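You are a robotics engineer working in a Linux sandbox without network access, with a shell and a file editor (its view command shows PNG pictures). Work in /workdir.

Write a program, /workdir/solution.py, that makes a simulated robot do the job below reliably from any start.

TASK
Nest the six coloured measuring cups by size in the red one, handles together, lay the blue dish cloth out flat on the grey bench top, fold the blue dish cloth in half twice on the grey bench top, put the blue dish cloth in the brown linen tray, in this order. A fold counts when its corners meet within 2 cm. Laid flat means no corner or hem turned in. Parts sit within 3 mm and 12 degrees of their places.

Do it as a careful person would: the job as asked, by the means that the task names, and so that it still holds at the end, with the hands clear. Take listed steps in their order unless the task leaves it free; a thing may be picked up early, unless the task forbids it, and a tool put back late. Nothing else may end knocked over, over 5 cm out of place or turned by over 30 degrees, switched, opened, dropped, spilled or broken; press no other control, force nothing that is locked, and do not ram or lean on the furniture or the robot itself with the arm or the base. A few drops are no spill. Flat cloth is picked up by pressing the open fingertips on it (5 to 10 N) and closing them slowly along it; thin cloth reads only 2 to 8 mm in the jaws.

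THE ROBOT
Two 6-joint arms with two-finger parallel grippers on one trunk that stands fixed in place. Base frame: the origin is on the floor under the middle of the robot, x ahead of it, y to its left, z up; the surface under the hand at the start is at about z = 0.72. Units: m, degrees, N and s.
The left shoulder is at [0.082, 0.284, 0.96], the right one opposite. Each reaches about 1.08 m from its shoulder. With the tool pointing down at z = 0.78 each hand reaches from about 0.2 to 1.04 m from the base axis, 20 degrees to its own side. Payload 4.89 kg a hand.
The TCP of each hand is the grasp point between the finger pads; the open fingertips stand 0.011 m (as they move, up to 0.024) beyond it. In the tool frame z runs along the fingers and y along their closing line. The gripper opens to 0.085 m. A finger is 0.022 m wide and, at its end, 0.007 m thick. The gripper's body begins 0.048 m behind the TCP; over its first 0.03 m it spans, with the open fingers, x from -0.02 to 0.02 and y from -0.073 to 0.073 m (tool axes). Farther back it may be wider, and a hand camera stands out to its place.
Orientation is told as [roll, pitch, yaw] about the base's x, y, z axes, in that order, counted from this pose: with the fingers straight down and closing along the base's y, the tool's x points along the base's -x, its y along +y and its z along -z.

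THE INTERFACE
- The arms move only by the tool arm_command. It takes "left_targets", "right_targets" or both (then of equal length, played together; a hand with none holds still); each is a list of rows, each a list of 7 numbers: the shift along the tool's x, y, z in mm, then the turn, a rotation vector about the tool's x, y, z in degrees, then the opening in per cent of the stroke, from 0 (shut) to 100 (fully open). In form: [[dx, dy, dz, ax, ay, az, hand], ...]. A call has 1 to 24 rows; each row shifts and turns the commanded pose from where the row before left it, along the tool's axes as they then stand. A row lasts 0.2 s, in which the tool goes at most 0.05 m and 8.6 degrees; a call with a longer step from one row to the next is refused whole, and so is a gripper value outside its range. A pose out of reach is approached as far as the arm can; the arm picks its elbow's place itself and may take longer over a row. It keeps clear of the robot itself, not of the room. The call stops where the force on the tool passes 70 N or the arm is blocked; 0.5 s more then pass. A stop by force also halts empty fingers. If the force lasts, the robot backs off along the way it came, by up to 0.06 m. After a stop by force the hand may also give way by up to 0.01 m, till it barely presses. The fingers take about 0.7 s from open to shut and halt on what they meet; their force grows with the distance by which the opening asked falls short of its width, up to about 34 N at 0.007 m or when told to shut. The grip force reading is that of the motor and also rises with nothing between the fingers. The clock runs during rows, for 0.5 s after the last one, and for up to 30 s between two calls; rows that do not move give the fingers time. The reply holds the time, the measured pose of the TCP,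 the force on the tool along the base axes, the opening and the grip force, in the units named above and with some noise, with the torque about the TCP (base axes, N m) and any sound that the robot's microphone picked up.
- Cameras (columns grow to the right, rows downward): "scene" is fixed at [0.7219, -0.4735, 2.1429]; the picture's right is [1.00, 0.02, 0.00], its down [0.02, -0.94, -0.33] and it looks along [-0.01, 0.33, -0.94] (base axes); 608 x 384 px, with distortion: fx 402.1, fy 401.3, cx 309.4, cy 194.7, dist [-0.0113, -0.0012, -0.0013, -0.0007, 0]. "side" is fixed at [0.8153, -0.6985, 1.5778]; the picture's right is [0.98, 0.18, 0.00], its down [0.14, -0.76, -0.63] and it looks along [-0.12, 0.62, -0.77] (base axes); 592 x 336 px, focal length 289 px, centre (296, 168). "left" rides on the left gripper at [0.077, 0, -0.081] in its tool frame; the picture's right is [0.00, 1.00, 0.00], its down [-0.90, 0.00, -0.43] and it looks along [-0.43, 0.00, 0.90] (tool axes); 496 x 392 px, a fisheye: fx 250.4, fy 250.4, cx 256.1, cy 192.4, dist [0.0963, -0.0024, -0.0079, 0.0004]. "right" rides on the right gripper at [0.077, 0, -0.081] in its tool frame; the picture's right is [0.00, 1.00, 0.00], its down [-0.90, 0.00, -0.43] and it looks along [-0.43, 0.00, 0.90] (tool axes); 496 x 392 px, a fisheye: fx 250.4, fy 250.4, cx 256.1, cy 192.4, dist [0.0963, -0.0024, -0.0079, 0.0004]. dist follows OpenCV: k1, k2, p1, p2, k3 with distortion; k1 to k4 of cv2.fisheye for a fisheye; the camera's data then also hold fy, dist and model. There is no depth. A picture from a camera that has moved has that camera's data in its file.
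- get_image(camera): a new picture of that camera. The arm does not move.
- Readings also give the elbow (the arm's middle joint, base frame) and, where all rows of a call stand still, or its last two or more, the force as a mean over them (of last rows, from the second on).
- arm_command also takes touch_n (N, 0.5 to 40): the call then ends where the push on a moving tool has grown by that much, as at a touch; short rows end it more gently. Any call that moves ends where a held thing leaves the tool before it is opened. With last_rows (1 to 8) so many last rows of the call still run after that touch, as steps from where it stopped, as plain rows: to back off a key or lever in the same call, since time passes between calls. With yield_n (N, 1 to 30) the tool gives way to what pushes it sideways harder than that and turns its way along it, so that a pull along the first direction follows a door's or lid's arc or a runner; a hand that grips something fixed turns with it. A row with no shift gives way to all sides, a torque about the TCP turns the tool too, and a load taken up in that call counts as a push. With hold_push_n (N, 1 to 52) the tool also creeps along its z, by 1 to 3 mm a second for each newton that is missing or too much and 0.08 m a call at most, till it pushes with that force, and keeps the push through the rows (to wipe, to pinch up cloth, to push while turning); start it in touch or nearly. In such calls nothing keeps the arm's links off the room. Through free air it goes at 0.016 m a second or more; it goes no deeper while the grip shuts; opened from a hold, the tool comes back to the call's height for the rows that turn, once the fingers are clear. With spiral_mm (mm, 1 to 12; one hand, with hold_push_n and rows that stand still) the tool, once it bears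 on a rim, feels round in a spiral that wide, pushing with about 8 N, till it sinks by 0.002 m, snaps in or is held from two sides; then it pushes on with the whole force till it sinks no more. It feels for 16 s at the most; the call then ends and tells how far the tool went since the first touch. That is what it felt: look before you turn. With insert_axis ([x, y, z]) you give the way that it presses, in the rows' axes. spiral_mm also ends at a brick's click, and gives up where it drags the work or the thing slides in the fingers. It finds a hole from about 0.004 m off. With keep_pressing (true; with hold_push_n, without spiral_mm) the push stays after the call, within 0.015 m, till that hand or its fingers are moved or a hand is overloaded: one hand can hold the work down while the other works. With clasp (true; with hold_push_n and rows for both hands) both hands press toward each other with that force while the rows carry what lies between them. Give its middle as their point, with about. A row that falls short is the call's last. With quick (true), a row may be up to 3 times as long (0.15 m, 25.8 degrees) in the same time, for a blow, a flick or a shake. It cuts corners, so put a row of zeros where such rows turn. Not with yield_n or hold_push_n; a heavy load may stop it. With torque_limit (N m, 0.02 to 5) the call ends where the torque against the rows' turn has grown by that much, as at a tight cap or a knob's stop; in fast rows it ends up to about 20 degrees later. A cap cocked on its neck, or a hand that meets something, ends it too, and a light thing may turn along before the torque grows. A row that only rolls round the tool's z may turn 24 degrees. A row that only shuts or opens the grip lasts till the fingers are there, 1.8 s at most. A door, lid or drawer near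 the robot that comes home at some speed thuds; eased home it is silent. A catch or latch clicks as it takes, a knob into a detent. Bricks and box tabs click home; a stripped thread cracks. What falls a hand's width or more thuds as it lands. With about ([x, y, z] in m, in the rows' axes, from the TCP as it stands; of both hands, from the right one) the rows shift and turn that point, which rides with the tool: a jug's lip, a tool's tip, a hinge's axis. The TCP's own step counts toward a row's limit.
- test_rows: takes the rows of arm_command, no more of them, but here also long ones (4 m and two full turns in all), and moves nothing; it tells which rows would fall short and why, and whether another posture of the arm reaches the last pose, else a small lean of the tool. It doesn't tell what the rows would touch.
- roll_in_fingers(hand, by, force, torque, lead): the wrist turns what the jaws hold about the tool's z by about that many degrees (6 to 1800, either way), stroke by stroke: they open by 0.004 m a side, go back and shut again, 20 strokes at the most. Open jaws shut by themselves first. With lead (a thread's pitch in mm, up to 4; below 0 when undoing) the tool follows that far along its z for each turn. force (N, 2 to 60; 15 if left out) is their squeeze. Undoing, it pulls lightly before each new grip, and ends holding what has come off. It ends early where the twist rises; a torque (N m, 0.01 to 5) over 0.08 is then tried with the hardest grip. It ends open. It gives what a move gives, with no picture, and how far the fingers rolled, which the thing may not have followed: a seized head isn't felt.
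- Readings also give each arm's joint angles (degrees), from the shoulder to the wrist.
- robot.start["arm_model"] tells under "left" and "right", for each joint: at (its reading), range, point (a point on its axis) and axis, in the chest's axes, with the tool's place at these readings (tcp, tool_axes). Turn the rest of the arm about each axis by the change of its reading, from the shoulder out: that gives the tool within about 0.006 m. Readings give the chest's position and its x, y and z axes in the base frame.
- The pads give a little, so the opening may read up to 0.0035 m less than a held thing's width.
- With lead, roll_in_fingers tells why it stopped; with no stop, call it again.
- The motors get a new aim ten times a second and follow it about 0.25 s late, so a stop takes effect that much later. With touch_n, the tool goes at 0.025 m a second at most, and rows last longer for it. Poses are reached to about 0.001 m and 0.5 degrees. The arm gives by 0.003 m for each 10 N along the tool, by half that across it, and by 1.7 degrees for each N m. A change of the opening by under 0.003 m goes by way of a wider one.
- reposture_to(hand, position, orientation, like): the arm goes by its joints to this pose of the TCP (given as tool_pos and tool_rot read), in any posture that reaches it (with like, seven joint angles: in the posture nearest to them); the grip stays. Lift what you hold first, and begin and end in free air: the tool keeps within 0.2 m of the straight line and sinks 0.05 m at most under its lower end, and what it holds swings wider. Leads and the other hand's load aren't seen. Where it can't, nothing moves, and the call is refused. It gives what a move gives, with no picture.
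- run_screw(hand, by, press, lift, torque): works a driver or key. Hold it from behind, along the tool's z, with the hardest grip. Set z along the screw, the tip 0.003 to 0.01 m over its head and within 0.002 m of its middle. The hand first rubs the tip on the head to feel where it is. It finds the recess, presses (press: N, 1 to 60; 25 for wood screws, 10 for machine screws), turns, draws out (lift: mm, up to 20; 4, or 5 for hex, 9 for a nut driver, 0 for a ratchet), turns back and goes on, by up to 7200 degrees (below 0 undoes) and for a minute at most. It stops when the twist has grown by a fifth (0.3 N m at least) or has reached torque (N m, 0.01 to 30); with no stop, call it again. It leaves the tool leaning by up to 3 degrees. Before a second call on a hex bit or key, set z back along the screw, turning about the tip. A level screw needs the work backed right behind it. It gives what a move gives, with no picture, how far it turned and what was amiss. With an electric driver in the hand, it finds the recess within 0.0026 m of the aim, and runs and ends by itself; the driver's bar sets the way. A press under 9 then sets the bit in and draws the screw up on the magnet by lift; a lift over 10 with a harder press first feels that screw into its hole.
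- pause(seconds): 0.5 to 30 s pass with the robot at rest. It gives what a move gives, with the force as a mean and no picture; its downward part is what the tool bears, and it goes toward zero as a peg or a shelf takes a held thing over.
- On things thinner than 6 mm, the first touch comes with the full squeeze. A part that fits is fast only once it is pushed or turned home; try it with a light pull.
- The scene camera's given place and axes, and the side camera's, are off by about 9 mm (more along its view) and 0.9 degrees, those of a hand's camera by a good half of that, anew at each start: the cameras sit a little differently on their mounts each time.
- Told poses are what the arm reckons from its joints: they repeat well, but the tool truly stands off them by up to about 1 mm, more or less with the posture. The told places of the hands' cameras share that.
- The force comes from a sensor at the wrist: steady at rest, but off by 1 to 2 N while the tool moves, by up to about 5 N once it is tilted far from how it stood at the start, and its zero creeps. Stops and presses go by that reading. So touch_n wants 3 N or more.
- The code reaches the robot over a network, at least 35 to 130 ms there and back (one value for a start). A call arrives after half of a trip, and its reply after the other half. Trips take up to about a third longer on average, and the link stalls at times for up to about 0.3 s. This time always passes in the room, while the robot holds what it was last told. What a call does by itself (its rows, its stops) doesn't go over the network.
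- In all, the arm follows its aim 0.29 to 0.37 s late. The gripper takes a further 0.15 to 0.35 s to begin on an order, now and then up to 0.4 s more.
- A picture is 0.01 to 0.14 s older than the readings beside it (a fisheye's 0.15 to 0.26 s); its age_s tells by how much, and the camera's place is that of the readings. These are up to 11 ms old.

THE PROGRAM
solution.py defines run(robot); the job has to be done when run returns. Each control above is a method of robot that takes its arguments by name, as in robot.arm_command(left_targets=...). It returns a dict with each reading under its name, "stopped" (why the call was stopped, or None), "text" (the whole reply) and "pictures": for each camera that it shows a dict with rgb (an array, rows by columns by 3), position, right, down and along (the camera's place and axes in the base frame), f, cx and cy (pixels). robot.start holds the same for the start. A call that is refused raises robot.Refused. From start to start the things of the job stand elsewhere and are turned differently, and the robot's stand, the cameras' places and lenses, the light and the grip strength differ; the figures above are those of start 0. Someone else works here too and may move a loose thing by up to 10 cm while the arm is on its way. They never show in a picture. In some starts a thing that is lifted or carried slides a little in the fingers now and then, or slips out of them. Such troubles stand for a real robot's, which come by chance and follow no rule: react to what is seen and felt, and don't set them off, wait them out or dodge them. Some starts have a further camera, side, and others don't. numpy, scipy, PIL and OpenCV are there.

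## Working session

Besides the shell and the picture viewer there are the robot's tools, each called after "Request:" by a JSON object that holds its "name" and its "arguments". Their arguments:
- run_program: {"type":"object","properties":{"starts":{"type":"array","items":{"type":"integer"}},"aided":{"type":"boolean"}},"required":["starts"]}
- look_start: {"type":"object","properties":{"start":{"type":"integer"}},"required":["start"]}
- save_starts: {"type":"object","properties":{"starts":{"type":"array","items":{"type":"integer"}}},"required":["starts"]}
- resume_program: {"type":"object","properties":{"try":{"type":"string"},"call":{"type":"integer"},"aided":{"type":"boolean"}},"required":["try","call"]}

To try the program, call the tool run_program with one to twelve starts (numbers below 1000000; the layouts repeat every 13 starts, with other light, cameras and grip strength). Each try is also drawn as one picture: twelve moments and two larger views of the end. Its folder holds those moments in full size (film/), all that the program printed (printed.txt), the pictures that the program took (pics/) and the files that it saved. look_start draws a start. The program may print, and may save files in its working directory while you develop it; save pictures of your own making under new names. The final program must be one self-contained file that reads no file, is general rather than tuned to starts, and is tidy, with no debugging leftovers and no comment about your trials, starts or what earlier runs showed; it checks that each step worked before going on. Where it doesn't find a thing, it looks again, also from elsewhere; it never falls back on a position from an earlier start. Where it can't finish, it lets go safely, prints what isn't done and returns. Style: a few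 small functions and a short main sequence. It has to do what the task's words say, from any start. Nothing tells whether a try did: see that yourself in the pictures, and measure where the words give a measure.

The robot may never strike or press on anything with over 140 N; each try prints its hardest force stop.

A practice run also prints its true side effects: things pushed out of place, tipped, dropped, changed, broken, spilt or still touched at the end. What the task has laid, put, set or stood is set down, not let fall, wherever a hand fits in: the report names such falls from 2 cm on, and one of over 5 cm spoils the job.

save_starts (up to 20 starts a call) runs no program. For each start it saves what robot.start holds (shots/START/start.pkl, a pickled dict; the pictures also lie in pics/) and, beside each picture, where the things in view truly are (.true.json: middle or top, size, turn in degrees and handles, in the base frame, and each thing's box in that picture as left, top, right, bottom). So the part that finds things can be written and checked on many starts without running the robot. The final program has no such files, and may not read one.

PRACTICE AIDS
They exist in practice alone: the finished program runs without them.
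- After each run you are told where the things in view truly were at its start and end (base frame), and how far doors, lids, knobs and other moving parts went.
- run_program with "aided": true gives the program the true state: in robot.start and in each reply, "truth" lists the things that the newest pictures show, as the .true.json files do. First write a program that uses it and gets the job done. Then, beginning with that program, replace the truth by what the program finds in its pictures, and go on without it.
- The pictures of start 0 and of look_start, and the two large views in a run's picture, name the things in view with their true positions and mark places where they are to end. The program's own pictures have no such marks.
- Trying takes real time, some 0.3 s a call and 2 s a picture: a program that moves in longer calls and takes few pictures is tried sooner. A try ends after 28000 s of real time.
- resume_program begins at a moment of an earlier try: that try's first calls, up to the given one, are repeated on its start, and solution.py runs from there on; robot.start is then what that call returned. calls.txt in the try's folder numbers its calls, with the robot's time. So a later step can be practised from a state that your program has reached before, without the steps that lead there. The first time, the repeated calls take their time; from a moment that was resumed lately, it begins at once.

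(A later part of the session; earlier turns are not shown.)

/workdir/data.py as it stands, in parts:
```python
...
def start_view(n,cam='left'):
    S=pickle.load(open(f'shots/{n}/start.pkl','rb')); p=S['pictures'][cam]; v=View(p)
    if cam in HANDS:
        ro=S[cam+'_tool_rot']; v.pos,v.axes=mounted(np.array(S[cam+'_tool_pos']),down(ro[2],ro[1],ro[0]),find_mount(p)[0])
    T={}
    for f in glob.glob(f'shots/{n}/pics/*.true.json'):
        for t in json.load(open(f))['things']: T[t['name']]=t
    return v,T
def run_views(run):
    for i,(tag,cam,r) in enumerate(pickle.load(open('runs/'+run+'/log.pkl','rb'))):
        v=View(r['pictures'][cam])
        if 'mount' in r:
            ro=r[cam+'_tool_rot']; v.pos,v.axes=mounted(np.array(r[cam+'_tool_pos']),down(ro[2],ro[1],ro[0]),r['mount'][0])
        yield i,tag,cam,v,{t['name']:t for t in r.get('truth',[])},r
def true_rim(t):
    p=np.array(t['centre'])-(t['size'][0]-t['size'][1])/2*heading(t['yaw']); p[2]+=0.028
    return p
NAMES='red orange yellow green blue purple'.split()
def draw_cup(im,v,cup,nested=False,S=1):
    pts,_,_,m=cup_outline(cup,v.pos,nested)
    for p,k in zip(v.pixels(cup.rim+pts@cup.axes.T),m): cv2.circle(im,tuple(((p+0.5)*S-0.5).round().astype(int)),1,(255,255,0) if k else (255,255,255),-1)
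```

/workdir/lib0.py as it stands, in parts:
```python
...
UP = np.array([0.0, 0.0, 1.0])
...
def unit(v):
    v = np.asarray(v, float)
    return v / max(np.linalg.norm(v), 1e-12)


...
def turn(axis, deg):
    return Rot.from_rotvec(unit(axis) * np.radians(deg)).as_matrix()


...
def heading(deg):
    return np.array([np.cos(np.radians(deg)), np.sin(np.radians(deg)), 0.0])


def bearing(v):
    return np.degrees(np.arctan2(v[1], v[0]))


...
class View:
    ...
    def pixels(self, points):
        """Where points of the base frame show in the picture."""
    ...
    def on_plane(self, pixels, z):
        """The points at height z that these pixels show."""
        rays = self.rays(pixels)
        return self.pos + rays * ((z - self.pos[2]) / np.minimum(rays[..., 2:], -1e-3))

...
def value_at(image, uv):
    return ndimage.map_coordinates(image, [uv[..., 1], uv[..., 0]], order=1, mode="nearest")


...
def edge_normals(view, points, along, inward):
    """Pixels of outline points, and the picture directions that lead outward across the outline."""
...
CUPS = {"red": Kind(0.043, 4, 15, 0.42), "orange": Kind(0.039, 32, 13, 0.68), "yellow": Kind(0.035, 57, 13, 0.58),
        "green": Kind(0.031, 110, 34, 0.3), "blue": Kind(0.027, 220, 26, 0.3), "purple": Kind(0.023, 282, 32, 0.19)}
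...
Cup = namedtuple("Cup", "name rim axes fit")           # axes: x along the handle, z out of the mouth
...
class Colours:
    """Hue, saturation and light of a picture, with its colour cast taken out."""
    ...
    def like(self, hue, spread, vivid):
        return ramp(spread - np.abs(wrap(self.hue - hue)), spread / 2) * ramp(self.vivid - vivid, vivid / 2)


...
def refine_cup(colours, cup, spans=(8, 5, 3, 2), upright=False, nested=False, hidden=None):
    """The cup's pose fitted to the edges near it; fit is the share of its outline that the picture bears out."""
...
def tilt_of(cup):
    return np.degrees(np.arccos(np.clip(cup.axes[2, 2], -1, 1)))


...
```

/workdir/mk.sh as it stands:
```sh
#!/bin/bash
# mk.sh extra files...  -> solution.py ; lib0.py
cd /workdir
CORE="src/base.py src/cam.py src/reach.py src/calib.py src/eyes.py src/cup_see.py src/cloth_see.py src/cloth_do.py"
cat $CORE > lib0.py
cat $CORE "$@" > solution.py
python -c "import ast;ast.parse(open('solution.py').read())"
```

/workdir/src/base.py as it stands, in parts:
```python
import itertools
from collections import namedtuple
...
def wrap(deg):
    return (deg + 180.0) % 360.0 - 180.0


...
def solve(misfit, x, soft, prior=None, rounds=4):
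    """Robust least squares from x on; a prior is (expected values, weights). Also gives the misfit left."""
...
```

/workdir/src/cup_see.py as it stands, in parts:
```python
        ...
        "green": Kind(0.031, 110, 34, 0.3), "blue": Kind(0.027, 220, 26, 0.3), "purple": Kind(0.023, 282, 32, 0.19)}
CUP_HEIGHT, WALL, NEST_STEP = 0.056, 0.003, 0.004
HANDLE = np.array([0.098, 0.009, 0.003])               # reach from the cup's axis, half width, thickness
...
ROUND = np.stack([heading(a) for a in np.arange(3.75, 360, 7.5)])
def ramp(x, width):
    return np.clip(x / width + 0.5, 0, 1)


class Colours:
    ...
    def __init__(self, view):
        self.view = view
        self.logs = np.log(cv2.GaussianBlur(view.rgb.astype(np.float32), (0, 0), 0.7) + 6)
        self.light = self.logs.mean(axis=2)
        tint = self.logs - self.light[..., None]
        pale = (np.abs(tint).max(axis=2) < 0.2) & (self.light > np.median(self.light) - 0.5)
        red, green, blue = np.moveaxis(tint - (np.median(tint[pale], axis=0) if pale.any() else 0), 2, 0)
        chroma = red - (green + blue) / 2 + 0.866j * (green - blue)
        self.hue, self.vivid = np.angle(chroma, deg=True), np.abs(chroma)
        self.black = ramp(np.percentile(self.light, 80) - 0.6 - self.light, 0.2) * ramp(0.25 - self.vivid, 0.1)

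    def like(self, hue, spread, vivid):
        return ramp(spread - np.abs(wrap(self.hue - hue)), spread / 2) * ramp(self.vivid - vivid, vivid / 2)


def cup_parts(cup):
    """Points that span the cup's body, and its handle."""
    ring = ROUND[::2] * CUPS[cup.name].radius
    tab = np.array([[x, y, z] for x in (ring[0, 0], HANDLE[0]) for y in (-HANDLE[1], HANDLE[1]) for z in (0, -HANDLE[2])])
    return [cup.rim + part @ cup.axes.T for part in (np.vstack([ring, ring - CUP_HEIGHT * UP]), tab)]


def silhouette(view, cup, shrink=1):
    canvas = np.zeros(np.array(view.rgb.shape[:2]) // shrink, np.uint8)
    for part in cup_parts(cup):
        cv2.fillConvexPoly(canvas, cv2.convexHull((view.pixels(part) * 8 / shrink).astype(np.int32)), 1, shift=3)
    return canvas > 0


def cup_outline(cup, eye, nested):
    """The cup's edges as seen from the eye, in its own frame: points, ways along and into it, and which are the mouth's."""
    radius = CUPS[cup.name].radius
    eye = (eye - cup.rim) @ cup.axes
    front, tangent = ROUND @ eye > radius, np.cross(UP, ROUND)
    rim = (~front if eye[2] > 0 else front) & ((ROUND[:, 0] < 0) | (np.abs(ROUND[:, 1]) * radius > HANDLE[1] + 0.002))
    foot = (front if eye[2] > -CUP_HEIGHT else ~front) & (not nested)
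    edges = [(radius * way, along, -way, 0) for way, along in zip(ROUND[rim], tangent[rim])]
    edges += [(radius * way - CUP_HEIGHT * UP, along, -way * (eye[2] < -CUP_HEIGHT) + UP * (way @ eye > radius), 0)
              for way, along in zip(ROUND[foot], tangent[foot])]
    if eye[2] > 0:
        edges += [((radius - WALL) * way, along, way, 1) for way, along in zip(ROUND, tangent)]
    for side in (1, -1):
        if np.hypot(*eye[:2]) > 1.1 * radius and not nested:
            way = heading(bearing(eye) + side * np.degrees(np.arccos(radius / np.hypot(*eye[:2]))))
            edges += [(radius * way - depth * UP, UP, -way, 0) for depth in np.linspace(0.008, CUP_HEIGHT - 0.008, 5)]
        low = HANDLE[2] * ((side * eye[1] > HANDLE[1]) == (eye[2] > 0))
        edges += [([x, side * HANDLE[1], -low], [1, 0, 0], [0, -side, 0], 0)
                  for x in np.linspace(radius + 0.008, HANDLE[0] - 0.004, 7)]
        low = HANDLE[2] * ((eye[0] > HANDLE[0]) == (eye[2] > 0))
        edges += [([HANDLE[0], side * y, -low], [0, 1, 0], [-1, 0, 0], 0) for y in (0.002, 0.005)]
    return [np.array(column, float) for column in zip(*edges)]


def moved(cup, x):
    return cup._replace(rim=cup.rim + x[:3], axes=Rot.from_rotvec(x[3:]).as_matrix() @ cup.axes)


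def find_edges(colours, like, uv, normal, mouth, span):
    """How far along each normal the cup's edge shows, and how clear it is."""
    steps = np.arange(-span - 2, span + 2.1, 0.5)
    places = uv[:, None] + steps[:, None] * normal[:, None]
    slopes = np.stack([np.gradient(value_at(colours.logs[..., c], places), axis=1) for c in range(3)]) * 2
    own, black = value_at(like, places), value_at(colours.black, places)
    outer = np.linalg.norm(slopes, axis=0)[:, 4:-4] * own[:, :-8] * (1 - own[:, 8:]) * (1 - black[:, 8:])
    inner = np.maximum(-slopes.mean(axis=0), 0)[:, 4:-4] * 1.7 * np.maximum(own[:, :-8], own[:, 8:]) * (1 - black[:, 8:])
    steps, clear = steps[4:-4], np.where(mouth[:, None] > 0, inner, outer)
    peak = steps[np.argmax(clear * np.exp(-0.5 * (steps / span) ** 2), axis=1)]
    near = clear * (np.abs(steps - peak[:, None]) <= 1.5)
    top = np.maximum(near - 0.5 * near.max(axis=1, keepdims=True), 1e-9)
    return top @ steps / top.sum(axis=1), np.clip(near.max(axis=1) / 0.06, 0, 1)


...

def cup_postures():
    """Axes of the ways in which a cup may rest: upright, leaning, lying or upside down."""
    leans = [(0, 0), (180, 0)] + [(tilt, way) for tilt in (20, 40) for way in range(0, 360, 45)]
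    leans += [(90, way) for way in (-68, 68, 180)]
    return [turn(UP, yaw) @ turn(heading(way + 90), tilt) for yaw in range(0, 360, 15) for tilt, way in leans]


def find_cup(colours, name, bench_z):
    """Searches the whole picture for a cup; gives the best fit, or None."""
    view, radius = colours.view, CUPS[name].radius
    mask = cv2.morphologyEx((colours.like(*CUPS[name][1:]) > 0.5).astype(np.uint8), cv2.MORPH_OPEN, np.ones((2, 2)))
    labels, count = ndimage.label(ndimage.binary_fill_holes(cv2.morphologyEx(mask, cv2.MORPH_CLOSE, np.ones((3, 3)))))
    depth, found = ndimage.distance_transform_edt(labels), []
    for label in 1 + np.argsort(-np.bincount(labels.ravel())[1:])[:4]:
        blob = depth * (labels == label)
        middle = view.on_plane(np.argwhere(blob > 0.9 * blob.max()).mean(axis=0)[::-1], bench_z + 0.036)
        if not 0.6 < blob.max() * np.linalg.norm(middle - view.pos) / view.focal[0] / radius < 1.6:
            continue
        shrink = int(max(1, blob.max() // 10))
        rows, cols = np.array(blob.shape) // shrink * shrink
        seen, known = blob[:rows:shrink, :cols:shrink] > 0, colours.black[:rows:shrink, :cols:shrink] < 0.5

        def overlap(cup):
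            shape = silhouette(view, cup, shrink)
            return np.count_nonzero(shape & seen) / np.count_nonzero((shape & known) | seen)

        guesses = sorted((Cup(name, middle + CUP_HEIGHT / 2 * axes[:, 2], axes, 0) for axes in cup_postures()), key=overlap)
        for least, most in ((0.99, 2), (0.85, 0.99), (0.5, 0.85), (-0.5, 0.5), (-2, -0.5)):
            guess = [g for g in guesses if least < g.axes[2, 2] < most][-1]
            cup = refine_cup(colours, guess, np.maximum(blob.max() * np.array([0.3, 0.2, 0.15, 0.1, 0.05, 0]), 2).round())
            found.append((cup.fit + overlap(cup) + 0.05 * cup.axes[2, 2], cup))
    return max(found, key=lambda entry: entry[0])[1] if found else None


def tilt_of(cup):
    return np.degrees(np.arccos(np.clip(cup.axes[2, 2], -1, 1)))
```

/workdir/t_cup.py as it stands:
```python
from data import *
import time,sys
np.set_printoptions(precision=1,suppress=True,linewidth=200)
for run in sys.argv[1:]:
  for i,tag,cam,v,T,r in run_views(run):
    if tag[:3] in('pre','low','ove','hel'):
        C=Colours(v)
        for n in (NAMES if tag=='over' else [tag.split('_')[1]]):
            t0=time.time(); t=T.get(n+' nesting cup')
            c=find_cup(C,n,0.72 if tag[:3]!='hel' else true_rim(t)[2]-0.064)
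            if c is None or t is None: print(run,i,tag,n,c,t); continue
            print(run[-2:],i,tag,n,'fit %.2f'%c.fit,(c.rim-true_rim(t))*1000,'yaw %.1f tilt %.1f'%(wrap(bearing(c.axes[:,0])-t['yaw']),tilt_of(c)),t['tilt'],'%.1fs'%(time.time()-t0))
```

View /workdir/view/a.png

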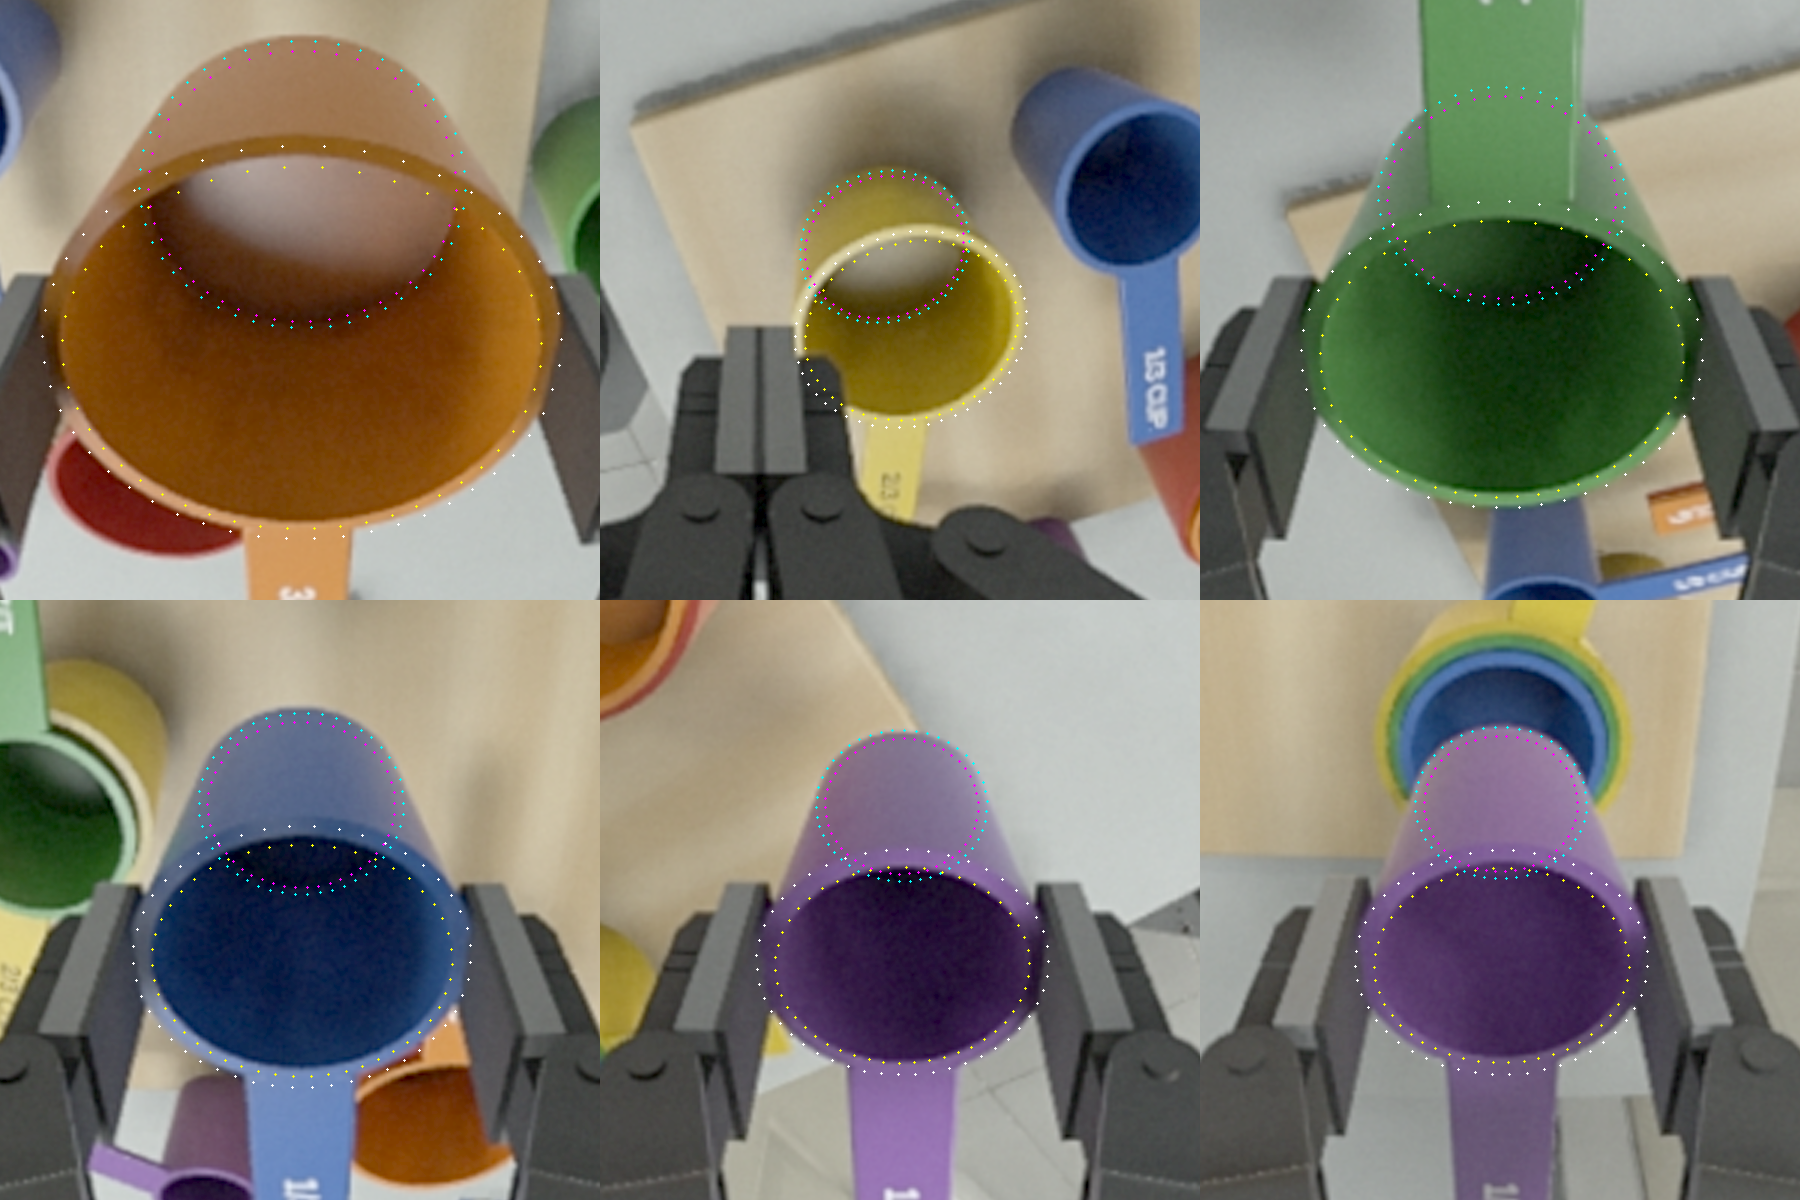

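```bash
cd /workdir; python - <<'EOF'
s=open('src/cup_see.py').read()
s=s.replace("CUP_HEIGHT, WALL, NEST_STEP = 0.056, 0.003, 0.004","CUP_HEIGHT, WALL, TAPER, NEST_STEP = 0.056, 0.003, 0.004, 0.004")
s=s.replace("(np.vstack([ring, ring - CUP_HEIGHT * UP]), tab)","(np.vstack([ring, ring - TAPER * ROUND[::2] - CUP_HEIGHT * UP]), tab)")
s=s.replace("""    front, tangent = ROUND @ eye > radius, np.cross(UP, ROUND)
""","""    cone = radius + TAPER * eye[2] / CUP_HEIGHT
    front, tangent = ROUND @ eye > cone, np.cross(UP, ROUND)
""")
s=s.replace("""(radius * way - CUP_HEIGHT * UP, along, -way * (eye[2] < -CUP_HEIGHT) + UP * (way @ eye > radius), 0)""","""((radius - TAPER) * way - CUP_HEIGHT * UP, along, -way * (eye[2] < -CUP_HEIGHT) + UP * (way @ eye > cone), 0)""")
s=s.replace("""        if np.hypot(*eye[:2]) > 1.1 * radius and not nested:
            way = heading(bearing(eye) + side * np.degrees(np.arccos(radius / np.hypot(*eye[:2]))))
            edges += [(radius * way - depth * UP, UP, -way, 0) for depth in np.linspace(0.008, CUP_HEIGHT - 0.008, 5)]""","""        if np.hypot(*eye[:2]) > 1.1 * abs(cone) and not nested:
            way = heading(bearing(eye) + side * np.degrees(np.arccos(cone / np.hypot(*eye[:2]))))
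            slant = TAPER * way + CUP_HEIGHT * UP
            edges += [(radius * way - t * slant, unit(slant), -way, 0) for t in np.linspace(0.15, 0.85, 5)]""")
open('src/cup_see.py','w').write(s)
EOF
./mk.sh; python t_cup.py 019_start15 019_start21
```

```text
15 0 over red fit 0.82 [  2.4  -1.4 -12.5] yaw -0.2 tilt 1.7 0 0.1s
15 0 over orange fit 0.88 [  4.2   2.3 -14.9] yaw 0.1 tilt 2.3 0 0.1s
15 0 over yellow fit 0.96 [ 1.7  0.3 -0.4] yaw 0.8 tilt 0.8 0 0.1s
15 0 over green fit 0.70 [ 11.2 -13.6 -34.9] yaw 5.1 tilt 15.0 0 0.1s
15 0 over blue fit 0.81 [ -0.7   4.7 -27.3] yaw -1.3 tilt 18.7 0 0.3s
15 0 over purple fit 0.84 [-18.9 -24.3 -70.1] yaw -1.3 tilt 14.9 0 0.1s
019_start15 2 pre_orange orange None {'name': 'orange nesting cup', 'centre': [0.727, 0.442, 0.76], 'size': [0.137, 0.078, 0.056], 'yaw': -90.0, 'tilt': 0, 'foot_top_z': [0.732, 0.788]}
15 3 low_orange orange fit 0.73 [ 0.3  1.  -1.1] yaw 0.4 tilt 0.5 0 0.1s
15 4 held_orange orange fit 0.61 [ 1.7  2.9 -0.4] yaw -0.9 tilt 3.6 0 0.1s
019_start15 9 pre_yellow yellow None {'name': 'yellow nesting cup', 'centre': [0.491, 0.374, 0.76], 'size': [0.133, 0.07, 0.056], 'yaw': -71.0, 'tilt': 0, 'foot_top_z': [0.732, 0.788]}
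15 10 low_yellow yellow fit 0.82 [ 0.3  0.4 -1.2] yaw 0.7 tilt 1.0 0 0.1s
15 11 held_yellow yellow fit 0.71 [ 0.4  2.6 -0.5] yaw -1.0 tilt 3.6 0 0.1s
019_start15 16 pre_green green None {'name': 'green nesting cup', 'centre': [0.808, 0.251, 0.748], 'size': [0.129, 0.062, 0.056], 'yaw': 16.0, 'tilt': 0, 'foot_top_z': [0.72, 0.776]}
15 17 low_green green fit 0.52 [-1.8  0.6 -5.6] yaw -1.4 tilt 4.7 0 0.1s
15 18 held_green green fit 0.40 [-16.2  -3.8  -8.9] yaw -0.6 tilt 10.7 0 0.1s
15 23 pre_blue blue fit 0.66 [ 0.1 -1.5 -7.9] yaw 0.2 tilt 4.4 0 0.3s
15 24 low_blue blue fit 0.29 [ -1.2  -9.8 -11.2] yaw 1.6 tilt 3.9 0 0.1s
15 25 held_blue blue fit 0.73 [-0.   0.3 -1.5] yaw -0.4 tilt 0.4 0 0.1s
15 30 pre_purple purple fit 0.71 [-1.5 -0.7 -7.8] yaw 0.7 tilt 3.6 0 0.1s
15 31 low_purple purple fit 0.41 [-13.8 -15.9 -30. ] yaw 0.6 tilt 141.4 0 0.1s
15 32 held_purple purple fit 0.46 [-11.3 -13.2 -10.9] yaw 2.7 tilt 14.5 0 0.1s
21 0 over red fit 0.84 [ -1.5  -0.6 -12.7] yaw -0.2 tilt 3.0 0 0.1s
21 0 over orange fit 0.91 [  0.6   3.1 -18.9] yaw 3.5 tilt 15.9 0 0.1s
21 0 over yellow fit 0.89 [ -7.7   3.8 -13.7] yaw 1.3 tilt 0.5 0 0.1s
21 0 over green fit 0.92 [ 10.4   2.1 -28. ] yaw 2.1 tilt 7.1 0 0.1s
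21 0 over blue fit 0.81 [ -4.8   5.9 -28.5] yaw -1.4 tilt 18.3 0 0.3s
21 0 over purple fit 0.75 [-19.7 -23.9 -85.3] yaw -1.4 tilt 160.6 0 0.2s
019_start21 2 pre_orange orange None {'name': 'orange nesting cup', 'centre': [0.727, 0.342, 0.76], 'size': [0.137, 0.078, 0.056], 'yaw': -90.0, 'tilt': 0, 'foot_top_z': [0.732, 0.788]}
21 3 low_orange orange fit 0.73 [-0.3  0.9 -1. ] yaw 0.5 tilt 0.6 0 0.1s
21 4 held_orange orange fit 0.67 [ 1.1  2.9 -1.2] yaw -1.3 tilt 3.4 0 0.1s
019_start21 9 pre_yellow yellow None {'name': 'yellow nesting cup', 'centre': [0.509, 0.376, 0.76], 'size': [0.133, 0.07, 0.056], 'yaw': -108.0, 'tilt': 0, 'foot_top_z': [0.732, 0.788]}
21 10 low_yellow yellow fit 0.87 [-0.1  0.2 -1.6] yaw 0.2 tilt 0.5 0 0.1s
21 11 held_yellow yellow fit 0.53 [-14.4 -42.6 -44.4] yaw -4.7 tilt 112.9 0 0.1s
21 16 pre_green green fit 0.80 [ 0.1  0.6 -1.2] yaw -0.1 tilt 1.8 0 0.1s
21 17 low_green green fit 0.78 [ 0.3  0.4 -0.6] yaw 0.7 tilt 0.7 0 0.1s
21 18 held_green green fit 0.58 [ 0.1  0.1 -0.6] yaw 0.6 tilt 0.5 0 0.2s
21 23 pre_blue blue fit 0.75 [-0.5 -0.6 -7. ] yaw 0.5 tilt 2.0 0 0.1s
21 24 low_blue blue fit 0.90 [-0.4  0.1 -2.3] yaw 0.5 tilt 0.6 0 0.1s
21 25 held_blue blue fit 0.76 [-0.1  0.3 -1.7] yaw 0.5 tilt 0.3 0 0.1s
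21 30 pre_purple purple fit 0.87 [-0.7  1.  -4.5] yaw 0.2 tilt 1.3 0 0.1s
21 31 low_purple purple fit 0.89 [-0.5  0.6 -2.2] yaw 0.2 tilt 0.8 0 0.1s
21 32 held_purple purple fit 0.79 [-1.6  0.9 -2.2] yaw 0.2 tilt 0.6 0 0.1s
```

```bash
cd /workdir; cat > t3.py <<'EOF'
from data import *
import sys
ims=[]
for spec in sys.argv[1:]:
  run,idx,n=spec.split(':')
  for i,tag,cam,v,T,r in run_views(run):
    if i==int(idx):
        t=T[n+' nesting cup']
        C=Colours(v); like=C.like(*CUPS[n][1:])
        cup=Cup(n,true_rim(t),turn(UP,t['yaw']),0)
        c=v.pixels(cup.rim-0.02*UP); d=np.linalg.norm(cup.rim-v.pos); w=int(250*0.085/d)
        x0=int(np.clip(c[0]-w,0,496-2*w)); y0=int(np.clip(c[1]-w,0,max(392-2*w,0)))
        S=400/(2*w)
        im=cv2.resize(v.rgb,None,fx=S,fy=S,interpolation=cv2.INTER_CUBIC)
        im=(255*(im/255)**0.7).astype(np.uint8)
        lk=cv2.resize(np.dstack([like,like,np.maximum(like,C.black*0.5)]).astype(np.float32),None,fx=S,fy=S,interpolation=cv2.INTER_NEAREST); lk=(lk*200).astype(np.uint8)
        f=refine_cup(C,cup)
        draw_cup(im,v,f,False,S);draw_cup(lk,v,cup,False,S)
        print(spec,f.fit,(f.rim-cup.rim)*1000,tilt_of(f))
        a,b=int(y0*S),int(x0*S)
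        pad=lambda q: np.pad(q,((0,400-q.shape[0]),(0,400-q.shape[1]),(0,0)))
        ims.append(np.vstack([pad(im[a:a+400,b:b+400,::-1]),pad(lk[a:a+400,b:b+400,::-1])]))
cv2.imwrite('view/a.png',np.hstack(ims))
EOF
python t3.py 019_start15:0:purple 019_start15:0:green 019_start15:24:blue 019_start15:31:purple 019_start15:2:orange
```

```text
019_start15:0:purple 0.8461968252591998 [-19.20788824 -24.69728253 -71.14142539] 15.247188651640592
019_start15:0:green 0.7314814814814815 [ 12.08526134 -14.85254493 -38.37361262] 14.466860022444136
019_start15:24:blue 0.7938144329896907 [ 0.20379497  0.19893589 -1.8500875 ] 0.5090492105546542
019_start15:31:purple 0.8473712376185826 [-0.52057761  0.1232916  -2.35287362] 0.6563271890698185
019_start15:2:orange 0.7486584981282552 [ 0.22259599  0.55691601 -2.38594194] 0.4200479543167875
```

View /workdir/view/a.png

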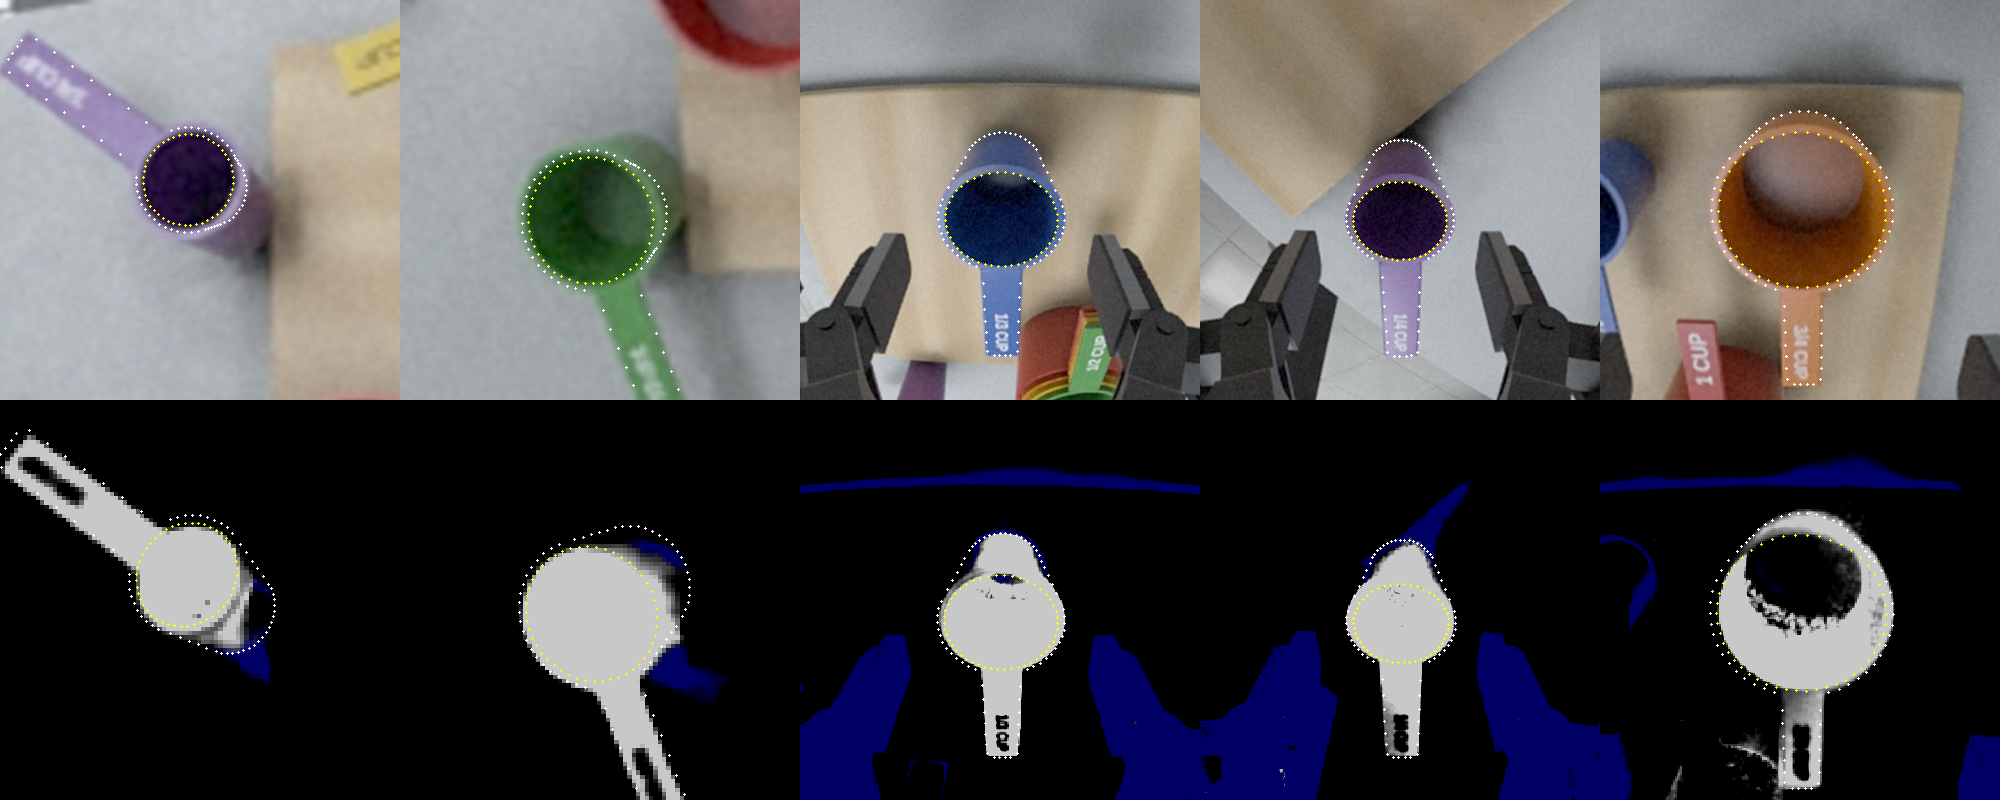

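```bash
cd /workdir; python - <<'EOF'
s=open('src/cup_see.py').read()
s=s.replace("""        self.logs = np.log(cv2.GaussianBlur(view.rgb.astype(np.float32), (0, 0), 0.7) + 6)
        self.light = self.logs.mean(axis=2)
        tint = self.logs - self.light[..., None]
""","""        self.rgb = cv2.GaussianBlur(view.rgb.astype(np.float32), (0, 0), 0.7) + 6
        self.light = np.log(self.rgb).mean(axis=2)
        tint = np.log(self.rgb) - self.light[..., None]
""")
a=s.index("def find_edges"); b=s.index("def cup_postures")
s=s[:a]+'''def find_edges(colours, kind, uv, normal, mouth, span):
    """How far along each normal the cup's edge shows, and how clear it is."""
    steps = np.arange(-span - 2, span + 2.1, 0.5)
    places = uv[:, None] + steps[:, None] * normal[:, None]
    line = np.stack([value_at(colours.rgb[..., c], places) for c in range(3)])
    slopes = 4 * np.gradient(line, axis=2)[..., 4:-4] / (line[..., :-8] + line[..., 8:]).mean(axis=0)
    own = value_at(colours.like(*kind[1:]), places)
    tinge = value_at(colours.like(kind.hue, kind.spread * 1.3, kind.vivid * 0.55), places)
    outer = np.linalg.norm(slopes, axis=0) * tinge[:, :-8] * (1 - own[:, 8:]) * (1.4 - tinge[:, 8:])
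    inner = np.maximum(-slopes.mean(axis=0), 0) * 1.7 * np.maximum(tinge[:, :-8], tinge[:, 8:])
    steps, clear = steps[4:-4], np.where(mouth[:, None] > 0, inner, outer) * (1 - value_at(colours.black, places)[:, 8:])
    peak = steps[np.argmax(np.sqrt(clear) * np.exp(-0.5 * (steps / span) ** 2), axis=1)]
    near = np.abs(steps - peak[:, None]) <= 1.5
    plain = np.gradient(line, axis=2)[..., 4:-4]
    plain = np.where(mouth[:, None] > 0, -plain.mean(axis=0), np.linalg.norm(plain, axis=0) * (clear > 0.3 * clear.max(axis=1, keepdims=True, where=near, initial=0))) * near
    top = np.maximum(plain - 0.6 * plain.max(axis=1, keepdims=True), 1e-9 * near)
    return top @ steps / top.sum(axis=1), np.clip((clear * near).max(axis=1) / 0.06, 0, 1)


def lowest(cup):
    return min(part[:, 2].min() for part in cup_parts(cup))


def refine_cup(colours, cup, spans=(8, 5, 3, 2), floor=None, nested=False, hidden=None):
    """The cup's pose fitted to the edges near it; fit is the share of its outline that the picture bears out."""
    view = colours.view
    blind = cv2.dilate(((colours.black > 0.5) | (False if hidden is None else hidden)).astype(np.float32), np.ones((3, 3)))
    blind[[0, 1, -2, -1]] = blind[:, [0, 1, -2, -1]] = 1
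    for span in spans:
        points, along, inward, mouth = cup_outline(cup, view.pos, nested)
        uv, normal = edge_normals(view, cup.rim + points @ cup.axes.T, along @ cup.axes.T, inward @ cup.axes.T)
        off, clear = find_edges(colours, CUPS[cup.name], uv, normal, mouth, span)
        shown = value_at(blind, uv + normal * 2) + value_at(blind, uv) < 0.5

        def misfit(x):
            trial = moved(cup, x)
            shift = np.sum((view.pixels(trial.rim + points @ trial.axes.T) - uv) * normal, axis=1)
            return (shift + x[6 + mouth.astype(int)] - off) * clear * shown

        expected, weights = np.zeros(8), np.array([30, 30, 30, 8, 8, 3, 3, 3.0])
        if floor is not None:
            expected[2], weights[2] = floor + 0.006 - lowest(cup), 200
        if nested:
            expected[3:5], weights[3:5] = np.cross(cup.axes[:, 2], UP)[:2], 1e3
        x, left = solve(misfit, np.zeros(8), 0.25 * span, (expected, weights), rounds=3)
        cup = moved(cup, x)
    return cup._replace(fit=np.sum(clear * shown * (np.abs(left) < 0.9)) / max(shown.sum(), 30))


'''+s[b:]
s=s.replace("Rot.from_rotvec(x[3:]).as_matrix() @ cup.axes","Rot.from_rotvec(x[3:6]).as_matrix() @ cup.axes")
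a=s.index("def find_cup"); b=s.index("def tilt_of")
s=s[:a]+'''def cup_blobs(colours, name, floor):
    """Patches of a cup's colour that are about its size: each one's mask, thickest pixel and thickness."""
    view, kind = colours.view, CUPS[name]
    mask = cv2.morphologyEx((colours.like(*kind[1:]) > 0.5).astype(np.uint8), cv2.MORPH_OPEN, np.ones((2, 2)))
    labels, _ = ndimage.label(cv2.dilate(mask, np.ones((3, 3))))
    for label in 1 + np.argsort(-np.bincount(labels[mask > 0])[1:])[:4]:
        blob = mask * (labels == label)
        near = view.on_plane(np.argwhere(blob).mean(axis=0)[::-1], floor + CUP_HEIGHT)
        size = kind.radius * view.focal[0] / np.linalg.norm(near - view.pos)
        if blob.sum() > 0.8 * size ** 2:
            closed = ndimage.distance_transform_edt(ndimage.binary_fill_holes(ndimage.distance_transform_edt(blob == 0) < size / 2))
            if 0.6 < closed.max() / size - 0.5 < 1.6:
                yield closed > size / 2, np.argwhere(closed > 0.93 * closed.max()).mean(axis=0)[::-1], size


def find_cup(colours, name, floor):
    """Searches the whole picture for a cup; gives the best fit, or None."""
    view, found = colours.view, []
    for blob, middle, size in cup_blobs(colours, name, floor):
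        shrink = int(max(1, size // 10))
        rows, cols = np.array(blob.shape) // shrink * shrink
        seen, known = blob[:rows:shrink, :cols:shrink], colours.black[:rows:shrink, :cols:shrink] < 0.5

        def overlap(cup):
            shape = silhouette(view, cup, shrink)
            return np.count_nonzero(shape & seen) / np.count_nonzero((shape & known) | seen)

        def placed(axes):
            inside = CUP_HEIGHT / 2 * (1 - 0.8 * axes[2, 2]) * axes[:, 2]
            return Cup(name, view.on_plane(middle, floor + 0.006 - lowest(Cup(name, inside, axes, 0))) + inside, axes, 0)

        guesses = sorted(map(placed, cup_postures()), key=overlap)
        for least, most in ((0.99, 2), (0.85, 0.99), (0.5, 0.85), (-0.5, 0.5), (-2, -0.5)):
            guess = [g for g in guesses if least < g.axes[2, 2] < most][-1]
            cup = refine_cup(colours, guess, np.maximum(size * np.array([0.3, 0.2, 0.15, 0.1, 0.05, 0]), 2).round(), floor)
            found.append((cup.fit + overlap(cup) + 0.1 * cup.axes[2, 2], cup))
    return max(found, key=lambda entry: entry[0])[1] if found else None


'''+s[b:]
s=s.replace('''    def like(self, hue, spread, vivid):
        return ramp(spread - np.abs(wrap(self.hue - hue)), spread / 2) * ramp(self.vivid - vivid, vivid / 2)''','''        self.like = functools.cache(self.like)

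    def like(self, hue, spread, vivid):
        return ramp(spread - np.abs(wrap(self.hue - hue)), spread / 2) * ramp(self.vivid - vivid, vivid / 2)''').replace("0.1)\n\n        self.like","0.1)\n        self.like")
open('src/cup_see.py','w').write(s)
b=open('src/base.py').read()
open('src/base.py','w').write(b.replace("import itertools","import functools\nimport itertools"))
t=open('t_cup.py').read()
t=t.replace("c=find_cup(C,n,0.72 if tag[:3]!='hel' else true_rim(t)[2]-0.064)","c=find_cup(C,n,0.72) if tag[:3]!='hel' else refine_cup(C,Cup(n,true_rim(t)+0.002,turn(UP,t['yaw']+2),0))")
open('t_cup.py','w').write(t)
EOF
./mk.sh; python t_cup.py 019_start15 019_start21
```

```text
15 0 over red fit 0.73 [ 2.  -1.1 -4.9] yaw 0.1 tilt 4.5 0 0.2s
15 0 over orange fit 0.80 [ 1.5 -0.4 -1.5] yaw -0.3 tilt 17.3 0 0.2s
15 0 over yellow fit 0.95 [ 0.8 -0.2 -3.9] yaw 0.1 tilt 0.4 0 0.2s
15 0 over green fit 0.74 [ 2.1 -1.4  0.8] yaw 1.5 tilt 1.8 0 0.2s
15 0 over blue fit 0.78 [ 1.1  0.8 -4.4] yaw 1.1 tilt 5.0 0 0.4s
15 0 over purple fit 0.65 [2.3 0.6 0.2] yaw -0.9 tilt 0.8 0 0.2s
15 2 pre_orange orange fit 0.91 [ 0.1  0.6 -1.4] yaw 0.3 tilt 0.3 0 0.2s
15 3 low_orange orange fit 0.85 [ 0.3  1.  -0.7] yaw 0.3 tilt 0.1 0 0.2s
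15 4 held_orange orange fit 0.66 [ 1.8  3.2 -0.1] yaw -0.8 tilt 3.6 0 0.0s
15 9 pre_yellow yellow fit 0.97 [ 0.5  0.3 -1.1] yaw -0.2 tilt 0.4 0 0.2s
15 10 low_yellow yellow fit 0.83 [ 0.2  0.6 -0.6] yaw -0.0 tilt 0.3 0 0.2s
15 11 held_yellow yellow fit 0.67 [ 0.4  2.9 -0. ] yaw -1.1 tilt 3.5 0 0.0s
15 16 pre_green green fit 0.84 [ 1.   0.6 -0.7] yaw -0.4 tilt 1.2 0 0.2s
15 17 low_green green fit 0.83 [ 0.8  0.4 -0.3] yaw -0.3 tilt 0.6 0 0.2s
15 18 held_green green fit 0.69 [ 0.7  0.4 -0.8] yaw 0.9 tilt 0.6 0 0.0s
15 23 pre_blue blue fit 0.81 [-0.3  0.2 -2.8] yaw -0.1 tilt 2.5 0 0.4s
15 24 low_blue blue fit 0.83 [ 0.1  0.9 -0.8] yaw 0.1 tilt 0.2 0 0.2s
15 25 held_blue blue fit 0.77 [ 0.   0.7 -1. ] yaw -0.4 tilt 0.3 0 0.0s
15 30 pre_purple purple fit 0.84 [ 0.3  1.  -1.3] yaw 0.1 tilt 0.3 0 0.2s
15 31 low_purple purple fit 0.90 [ 0.3  0.9 -0.9] yaw 0.4 tilt 0.5 0 0.2s
15 32 held_purple purple fit 0.92 [-0.2  0.3 -0.9] yaw 0.2 tilt 0.3 0 0.0s
21 0 over red fit 0.75 [-1.8 -0.2 -4.4] yaw 0.4 tilt 5.1 0 0.2s
21 0 over orange fit 0.85 [-2.1  0.2 -3.8] yaw 4.4 tilt 23.7 0 0.2s
21 0 over yellow fit 0.37 [-21.6 -16.3  -3.3] yaw 101.7 tilt 50.2 0 0.2s
21 0 over green fit 0.80 [-3.9 -0.5  5.7] yaw 1.0 tilt 4.2 0 0.2s
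21 0 over blue fit 0.80 [-3.   1.5 -4. ] yaw 0.3 tilt 3.8 0 0.4s
21 0 over purple fit 0.73 [-2.6 -1.2 -7.7] yaw -1.8 tilt 26.7 0 0.2s
21 2 pre_orange orange fit 0.86 [-0.9  1.  -2. ] yaw 0.3 tilt 0.2 0 0.2s
21 3 low_orange orange fit 0.83 [-0.4  1.  -0.5] yaw 0.2 tilt 0.1 0 0.2s
21 4 held_orange orange fit 0.68 [ 1.1  3.2 -0.6] yaw -1.5 tilt 3.4 0 0.0s
21 9 pre_yellow yellow fit 0.85 [-1.2  0.8 -1.5] yaw -63.7 tilt 0.1 0 0.2s
21 10 low_yellow yellow fit 0.96 [-0.4  0.2 -1.7] yaw 0.4 tilt 0.2 0 0.2s
21 11 held_yellow yellow fit 0.90 [-0.6  0.6 -2. ] yaw 0.6 tilt 0.1 0 0.0s
21 16 pre_green green fit 0.83 [ 0.4  0.3 -0.2] yaw -0.2 tilt 1.5 0 0.2s
21 17 low_green green fit 0.78 [ 0.6  0.2 -0.3] yaw -0.3 tilt 0.5 0 0.2s
21 18 held_green green fit 0.64 [ 0.2 -0.1 -0.5] yaw 5.8 tilt 0.4 0 0.0s
21 23 pre_blue blue fit 0.88 [-0.8  0.7 -2.8] yaw 0.0 tilt 0.3 0 0.2s
21 24 low_blue blue fit 0.88 [-0.5  0.9 -1.1] yaw 0.2 tilt 0.2 0 0.2s
21 25 held_blue blue fit 0.86 [-0.1  0.9 -1. ] yaw 0.5 tilt 0.5 0 0.0s
21 30 pre_purple purple fit 0.94 [-0.2  0.6 -3. ] yaw 0.1 tilt 0.5 0 0.2s
21 31 low_purple purple fit 0.87 [-0.1  0.2 -1.5] yaw -0.1 tilt 0.5 0 0.2s
21 32 held_purple purple fit 0.79 [-0.9  0.4 -1.3] yaw -0.3 tilt 0.4 0 0.0s
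```

```bash
cd /workdir; cat > t4.py <<'EOF'
from data import *
np.set_printoptions(precision=2,suppress=True,linewidth=200)
def stats(v,T,label):
    C=Colours(v); out=label
    b=T.get('drying board')
    if b:
        pts=np.array(b['centre'])+np.array([[x,y,0.006] for x in np.linspace(-.11,.11,15) for y in np.linspace(-.15,.15,15)])
        uv=v.pixels(pts).round().astype(int); ok=(uv[:,0]>0)&(uv[:,0]<495)&(uv[:,1]>0)&(uv[:,1]<391); uv=uv[ok]
        h=C.hue[uv[:,1],uv[:,0]]; s=C.vivid[uv[:,1],uv[:,0]]; m=(abs(h-35)<20)&(s>0.12)&(s<0.6)
        if m.any(): out+=' board %2.0f %.2f |'%(np.median(h[m]),np.median(s[m]))
    for n in NAMES:
        t=T.get(n+' nesting cup')
        if not t or t['tilt']: out+=' %s    -     |'%n[0]; continue
        p=true_rim(t)+np.outer(np.linspace(0.047,0.058,5),heading(t['yaw']))
        uv=v.pixels(p).round().astype(int)
        if uv.min()<0 or uv[:,0].max()>495 or uv[:,1].max()>391: out+=' %s    -     |'%n[0];continue
        out+=' %s %4.0f %.2f |'%(n[0],np.median(C.hue[uv[:,1],uv[:,0]]),np.median(C.vivid[uv[:,1],uv[:,0]]))
    print(out)
for n in range(20): stats(*start_view(n),'%2d'%n)
for run in ('019_start15','019_start21'):
  for i,tag,cam,v,T,r in run_views(run):
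    if tag in('over','pre_yellow','pre_orange'): stats(v,T,run[-2:])
EOF
python t4.py; python t3.py 019_start21:0:yellow 019_start21:9:yellow 019_start21:0:orange 019_start21:0:purple
```

```text
 0 board 37 0.34 | r    5 1.09 | o   40 1.46 | y    -     | g  112 0.33 | b -143 0.84 | p  -84 0.37 |
 1 board 36 0.38 | r    5 1.07 | o    -     | y   54 1.52 | g  111 0.64 | b -147 1.03 | p  -81 0.61 |
 2 board 36 0.38 | r    4 1.12 | o   39 1.38 | y   51 0.87 | g  111 0.62 | b -146 0.93 | p  -90 0.36 |
 3 board 35 0.35 | r    4 1.04 | o   35 1.06 | y   53 1.33 | g    -     | b -146 0.92 | p  -87 0.37 |
 4 board 37 0.38 | r    5 1.17 | o   34 1.07 | y    -     | g  109 0.32 | b -144 0.90 | p  -80 0.62 |
 5 board 36 0.40 | r    5 1.09 | o   31 0.85 | y   53 1.58 | g  119 0.40 | b -145 0.89 | p  -80 0.55 |
 6 board 36 0.33 | r    2 0.78 | o   38 1.35 | y    -     | g  109 0.64 | b -138 0.62 | p  -83 0.25 |
 7 board 35 0.36 | r    4 1.11 | o   37 1.29 | y   53 1.42 | g    -     | b -146 0.95 | p  -85 0.24 |
 8 board 35 0.32 | r    1 0.81 | o   32 1.01 | y    -     | g  114 0.52 | b -134 0.44 | p  -87 0.31 |
 9 board 37 0.32 | r    3 0.91 | o    -     | y   54 1.40 | g  109 0.56 | b -138 0.57 | p  -85 0.17 |
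10 board 37 0.38 | r    3 1.00 | o   36 1.20 | y   53 1.38 | g    -     | b -145 0.94 | p  -81 0.57 |
11 board 36 0.36 | r    4 0.93 | o    -     | y   52 1.20 | g  112 0.57 | b -147 0.98 | p  -85 0.34 |
12 board 35 0.35 | r    4 1.16 | o   37 1.28 | y   53 1.40 | g    -     | b -146 0.98 | p  -87 0.38 |
13 board 36 0.36 | r    5 1.09 | o   38 1.37 | y    -     | g  113 0.46 | b -144 0.89 | p  -81 0.51 |
14 board 36 0.35 | r    4 1.03 | o    -     | y   51 0.85 | g    8 0.03 | b -143 0.79 | p  -87 0.29 |
15 board 36 0.37 | r    3 1.04 | o   38 1.33 | y   51 0.94 | g  110 0.62 | b -145 0.97 | p  -88 0.38 |
16 board 36 0.36 | r    4 1.03 | o   38 1.34 | y   53 1.46 | g    -     | b -145 0.97 | p  -84 0.43 |
17 board 37 0.35 | r    6 1.06 | o   35 1.06 | y    -     | g  118 0.38 | b  -16 0.02 | p  -83 0.64 |
18 board 36 0.36 | r    4 1.06 | o   31 0.82 | y   54 1.39 | g  112 0.52 | b -145 0.93 | p  -84 0.44 |
19 board 35 0.33 | r    1 0.92 | o   37 1.28 | y   52 1.00 | g   19 0.05 | b -141 0.74 | p  -92 0.36 |
15 board 34 0.35 | r    1 0.79 | o   35 1.17 | y   52 1.05 | g  111 0.62 | b -143 0.82 | p  -86 0.29 |
15 board 34 0.31 | r   -0 0.75 | o   27 0.74 | y   47 0.33 | g  113 0.59 | b -136 0.44 | p  143 0.02 |
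15 board 37 0.34 | r   35 1.18 | o   37 1.26 | y   52 0.95 | g  -71 0.05 | b -146 1.00 | p  -84 0.61 |
21 board 35 0.34 | r    2 0.79 | o   37 1.25 | y   54 1.40 | g  110 0.57 | b -143 0.79 | p  -88 0.28 |
21 board 34 0.29 | r    0 0.72 | o   27 0.72 | y   52 1.01 | g  111 0.60 | b -135 0.47 | p   48 0.04 |
21 board 37 0.30 | r   33 0.86 | o   38 1.26 | y   49 0.47 | g    -     | b -144 0.86 | p  -85 0.58 |
019_start21:0:yellow 0.9095937767807318 [-5.32822906  1.80991538 -6.12473065] 0.983597044294641
019_start21:9:yellow 0.8878504672897196 [-1.25371271  0.75706361 -1.62526026] 0.1704786645150112
019_start21:0:orange 0.7638225555419922 [-1.22186504  1.50820537 -5.67193155] 2.7079643921417667
019_start21:0:purple 0.6615516426637 [ -4.36671827  -3.52232419 -15.34966699] 16.968866993231483
```

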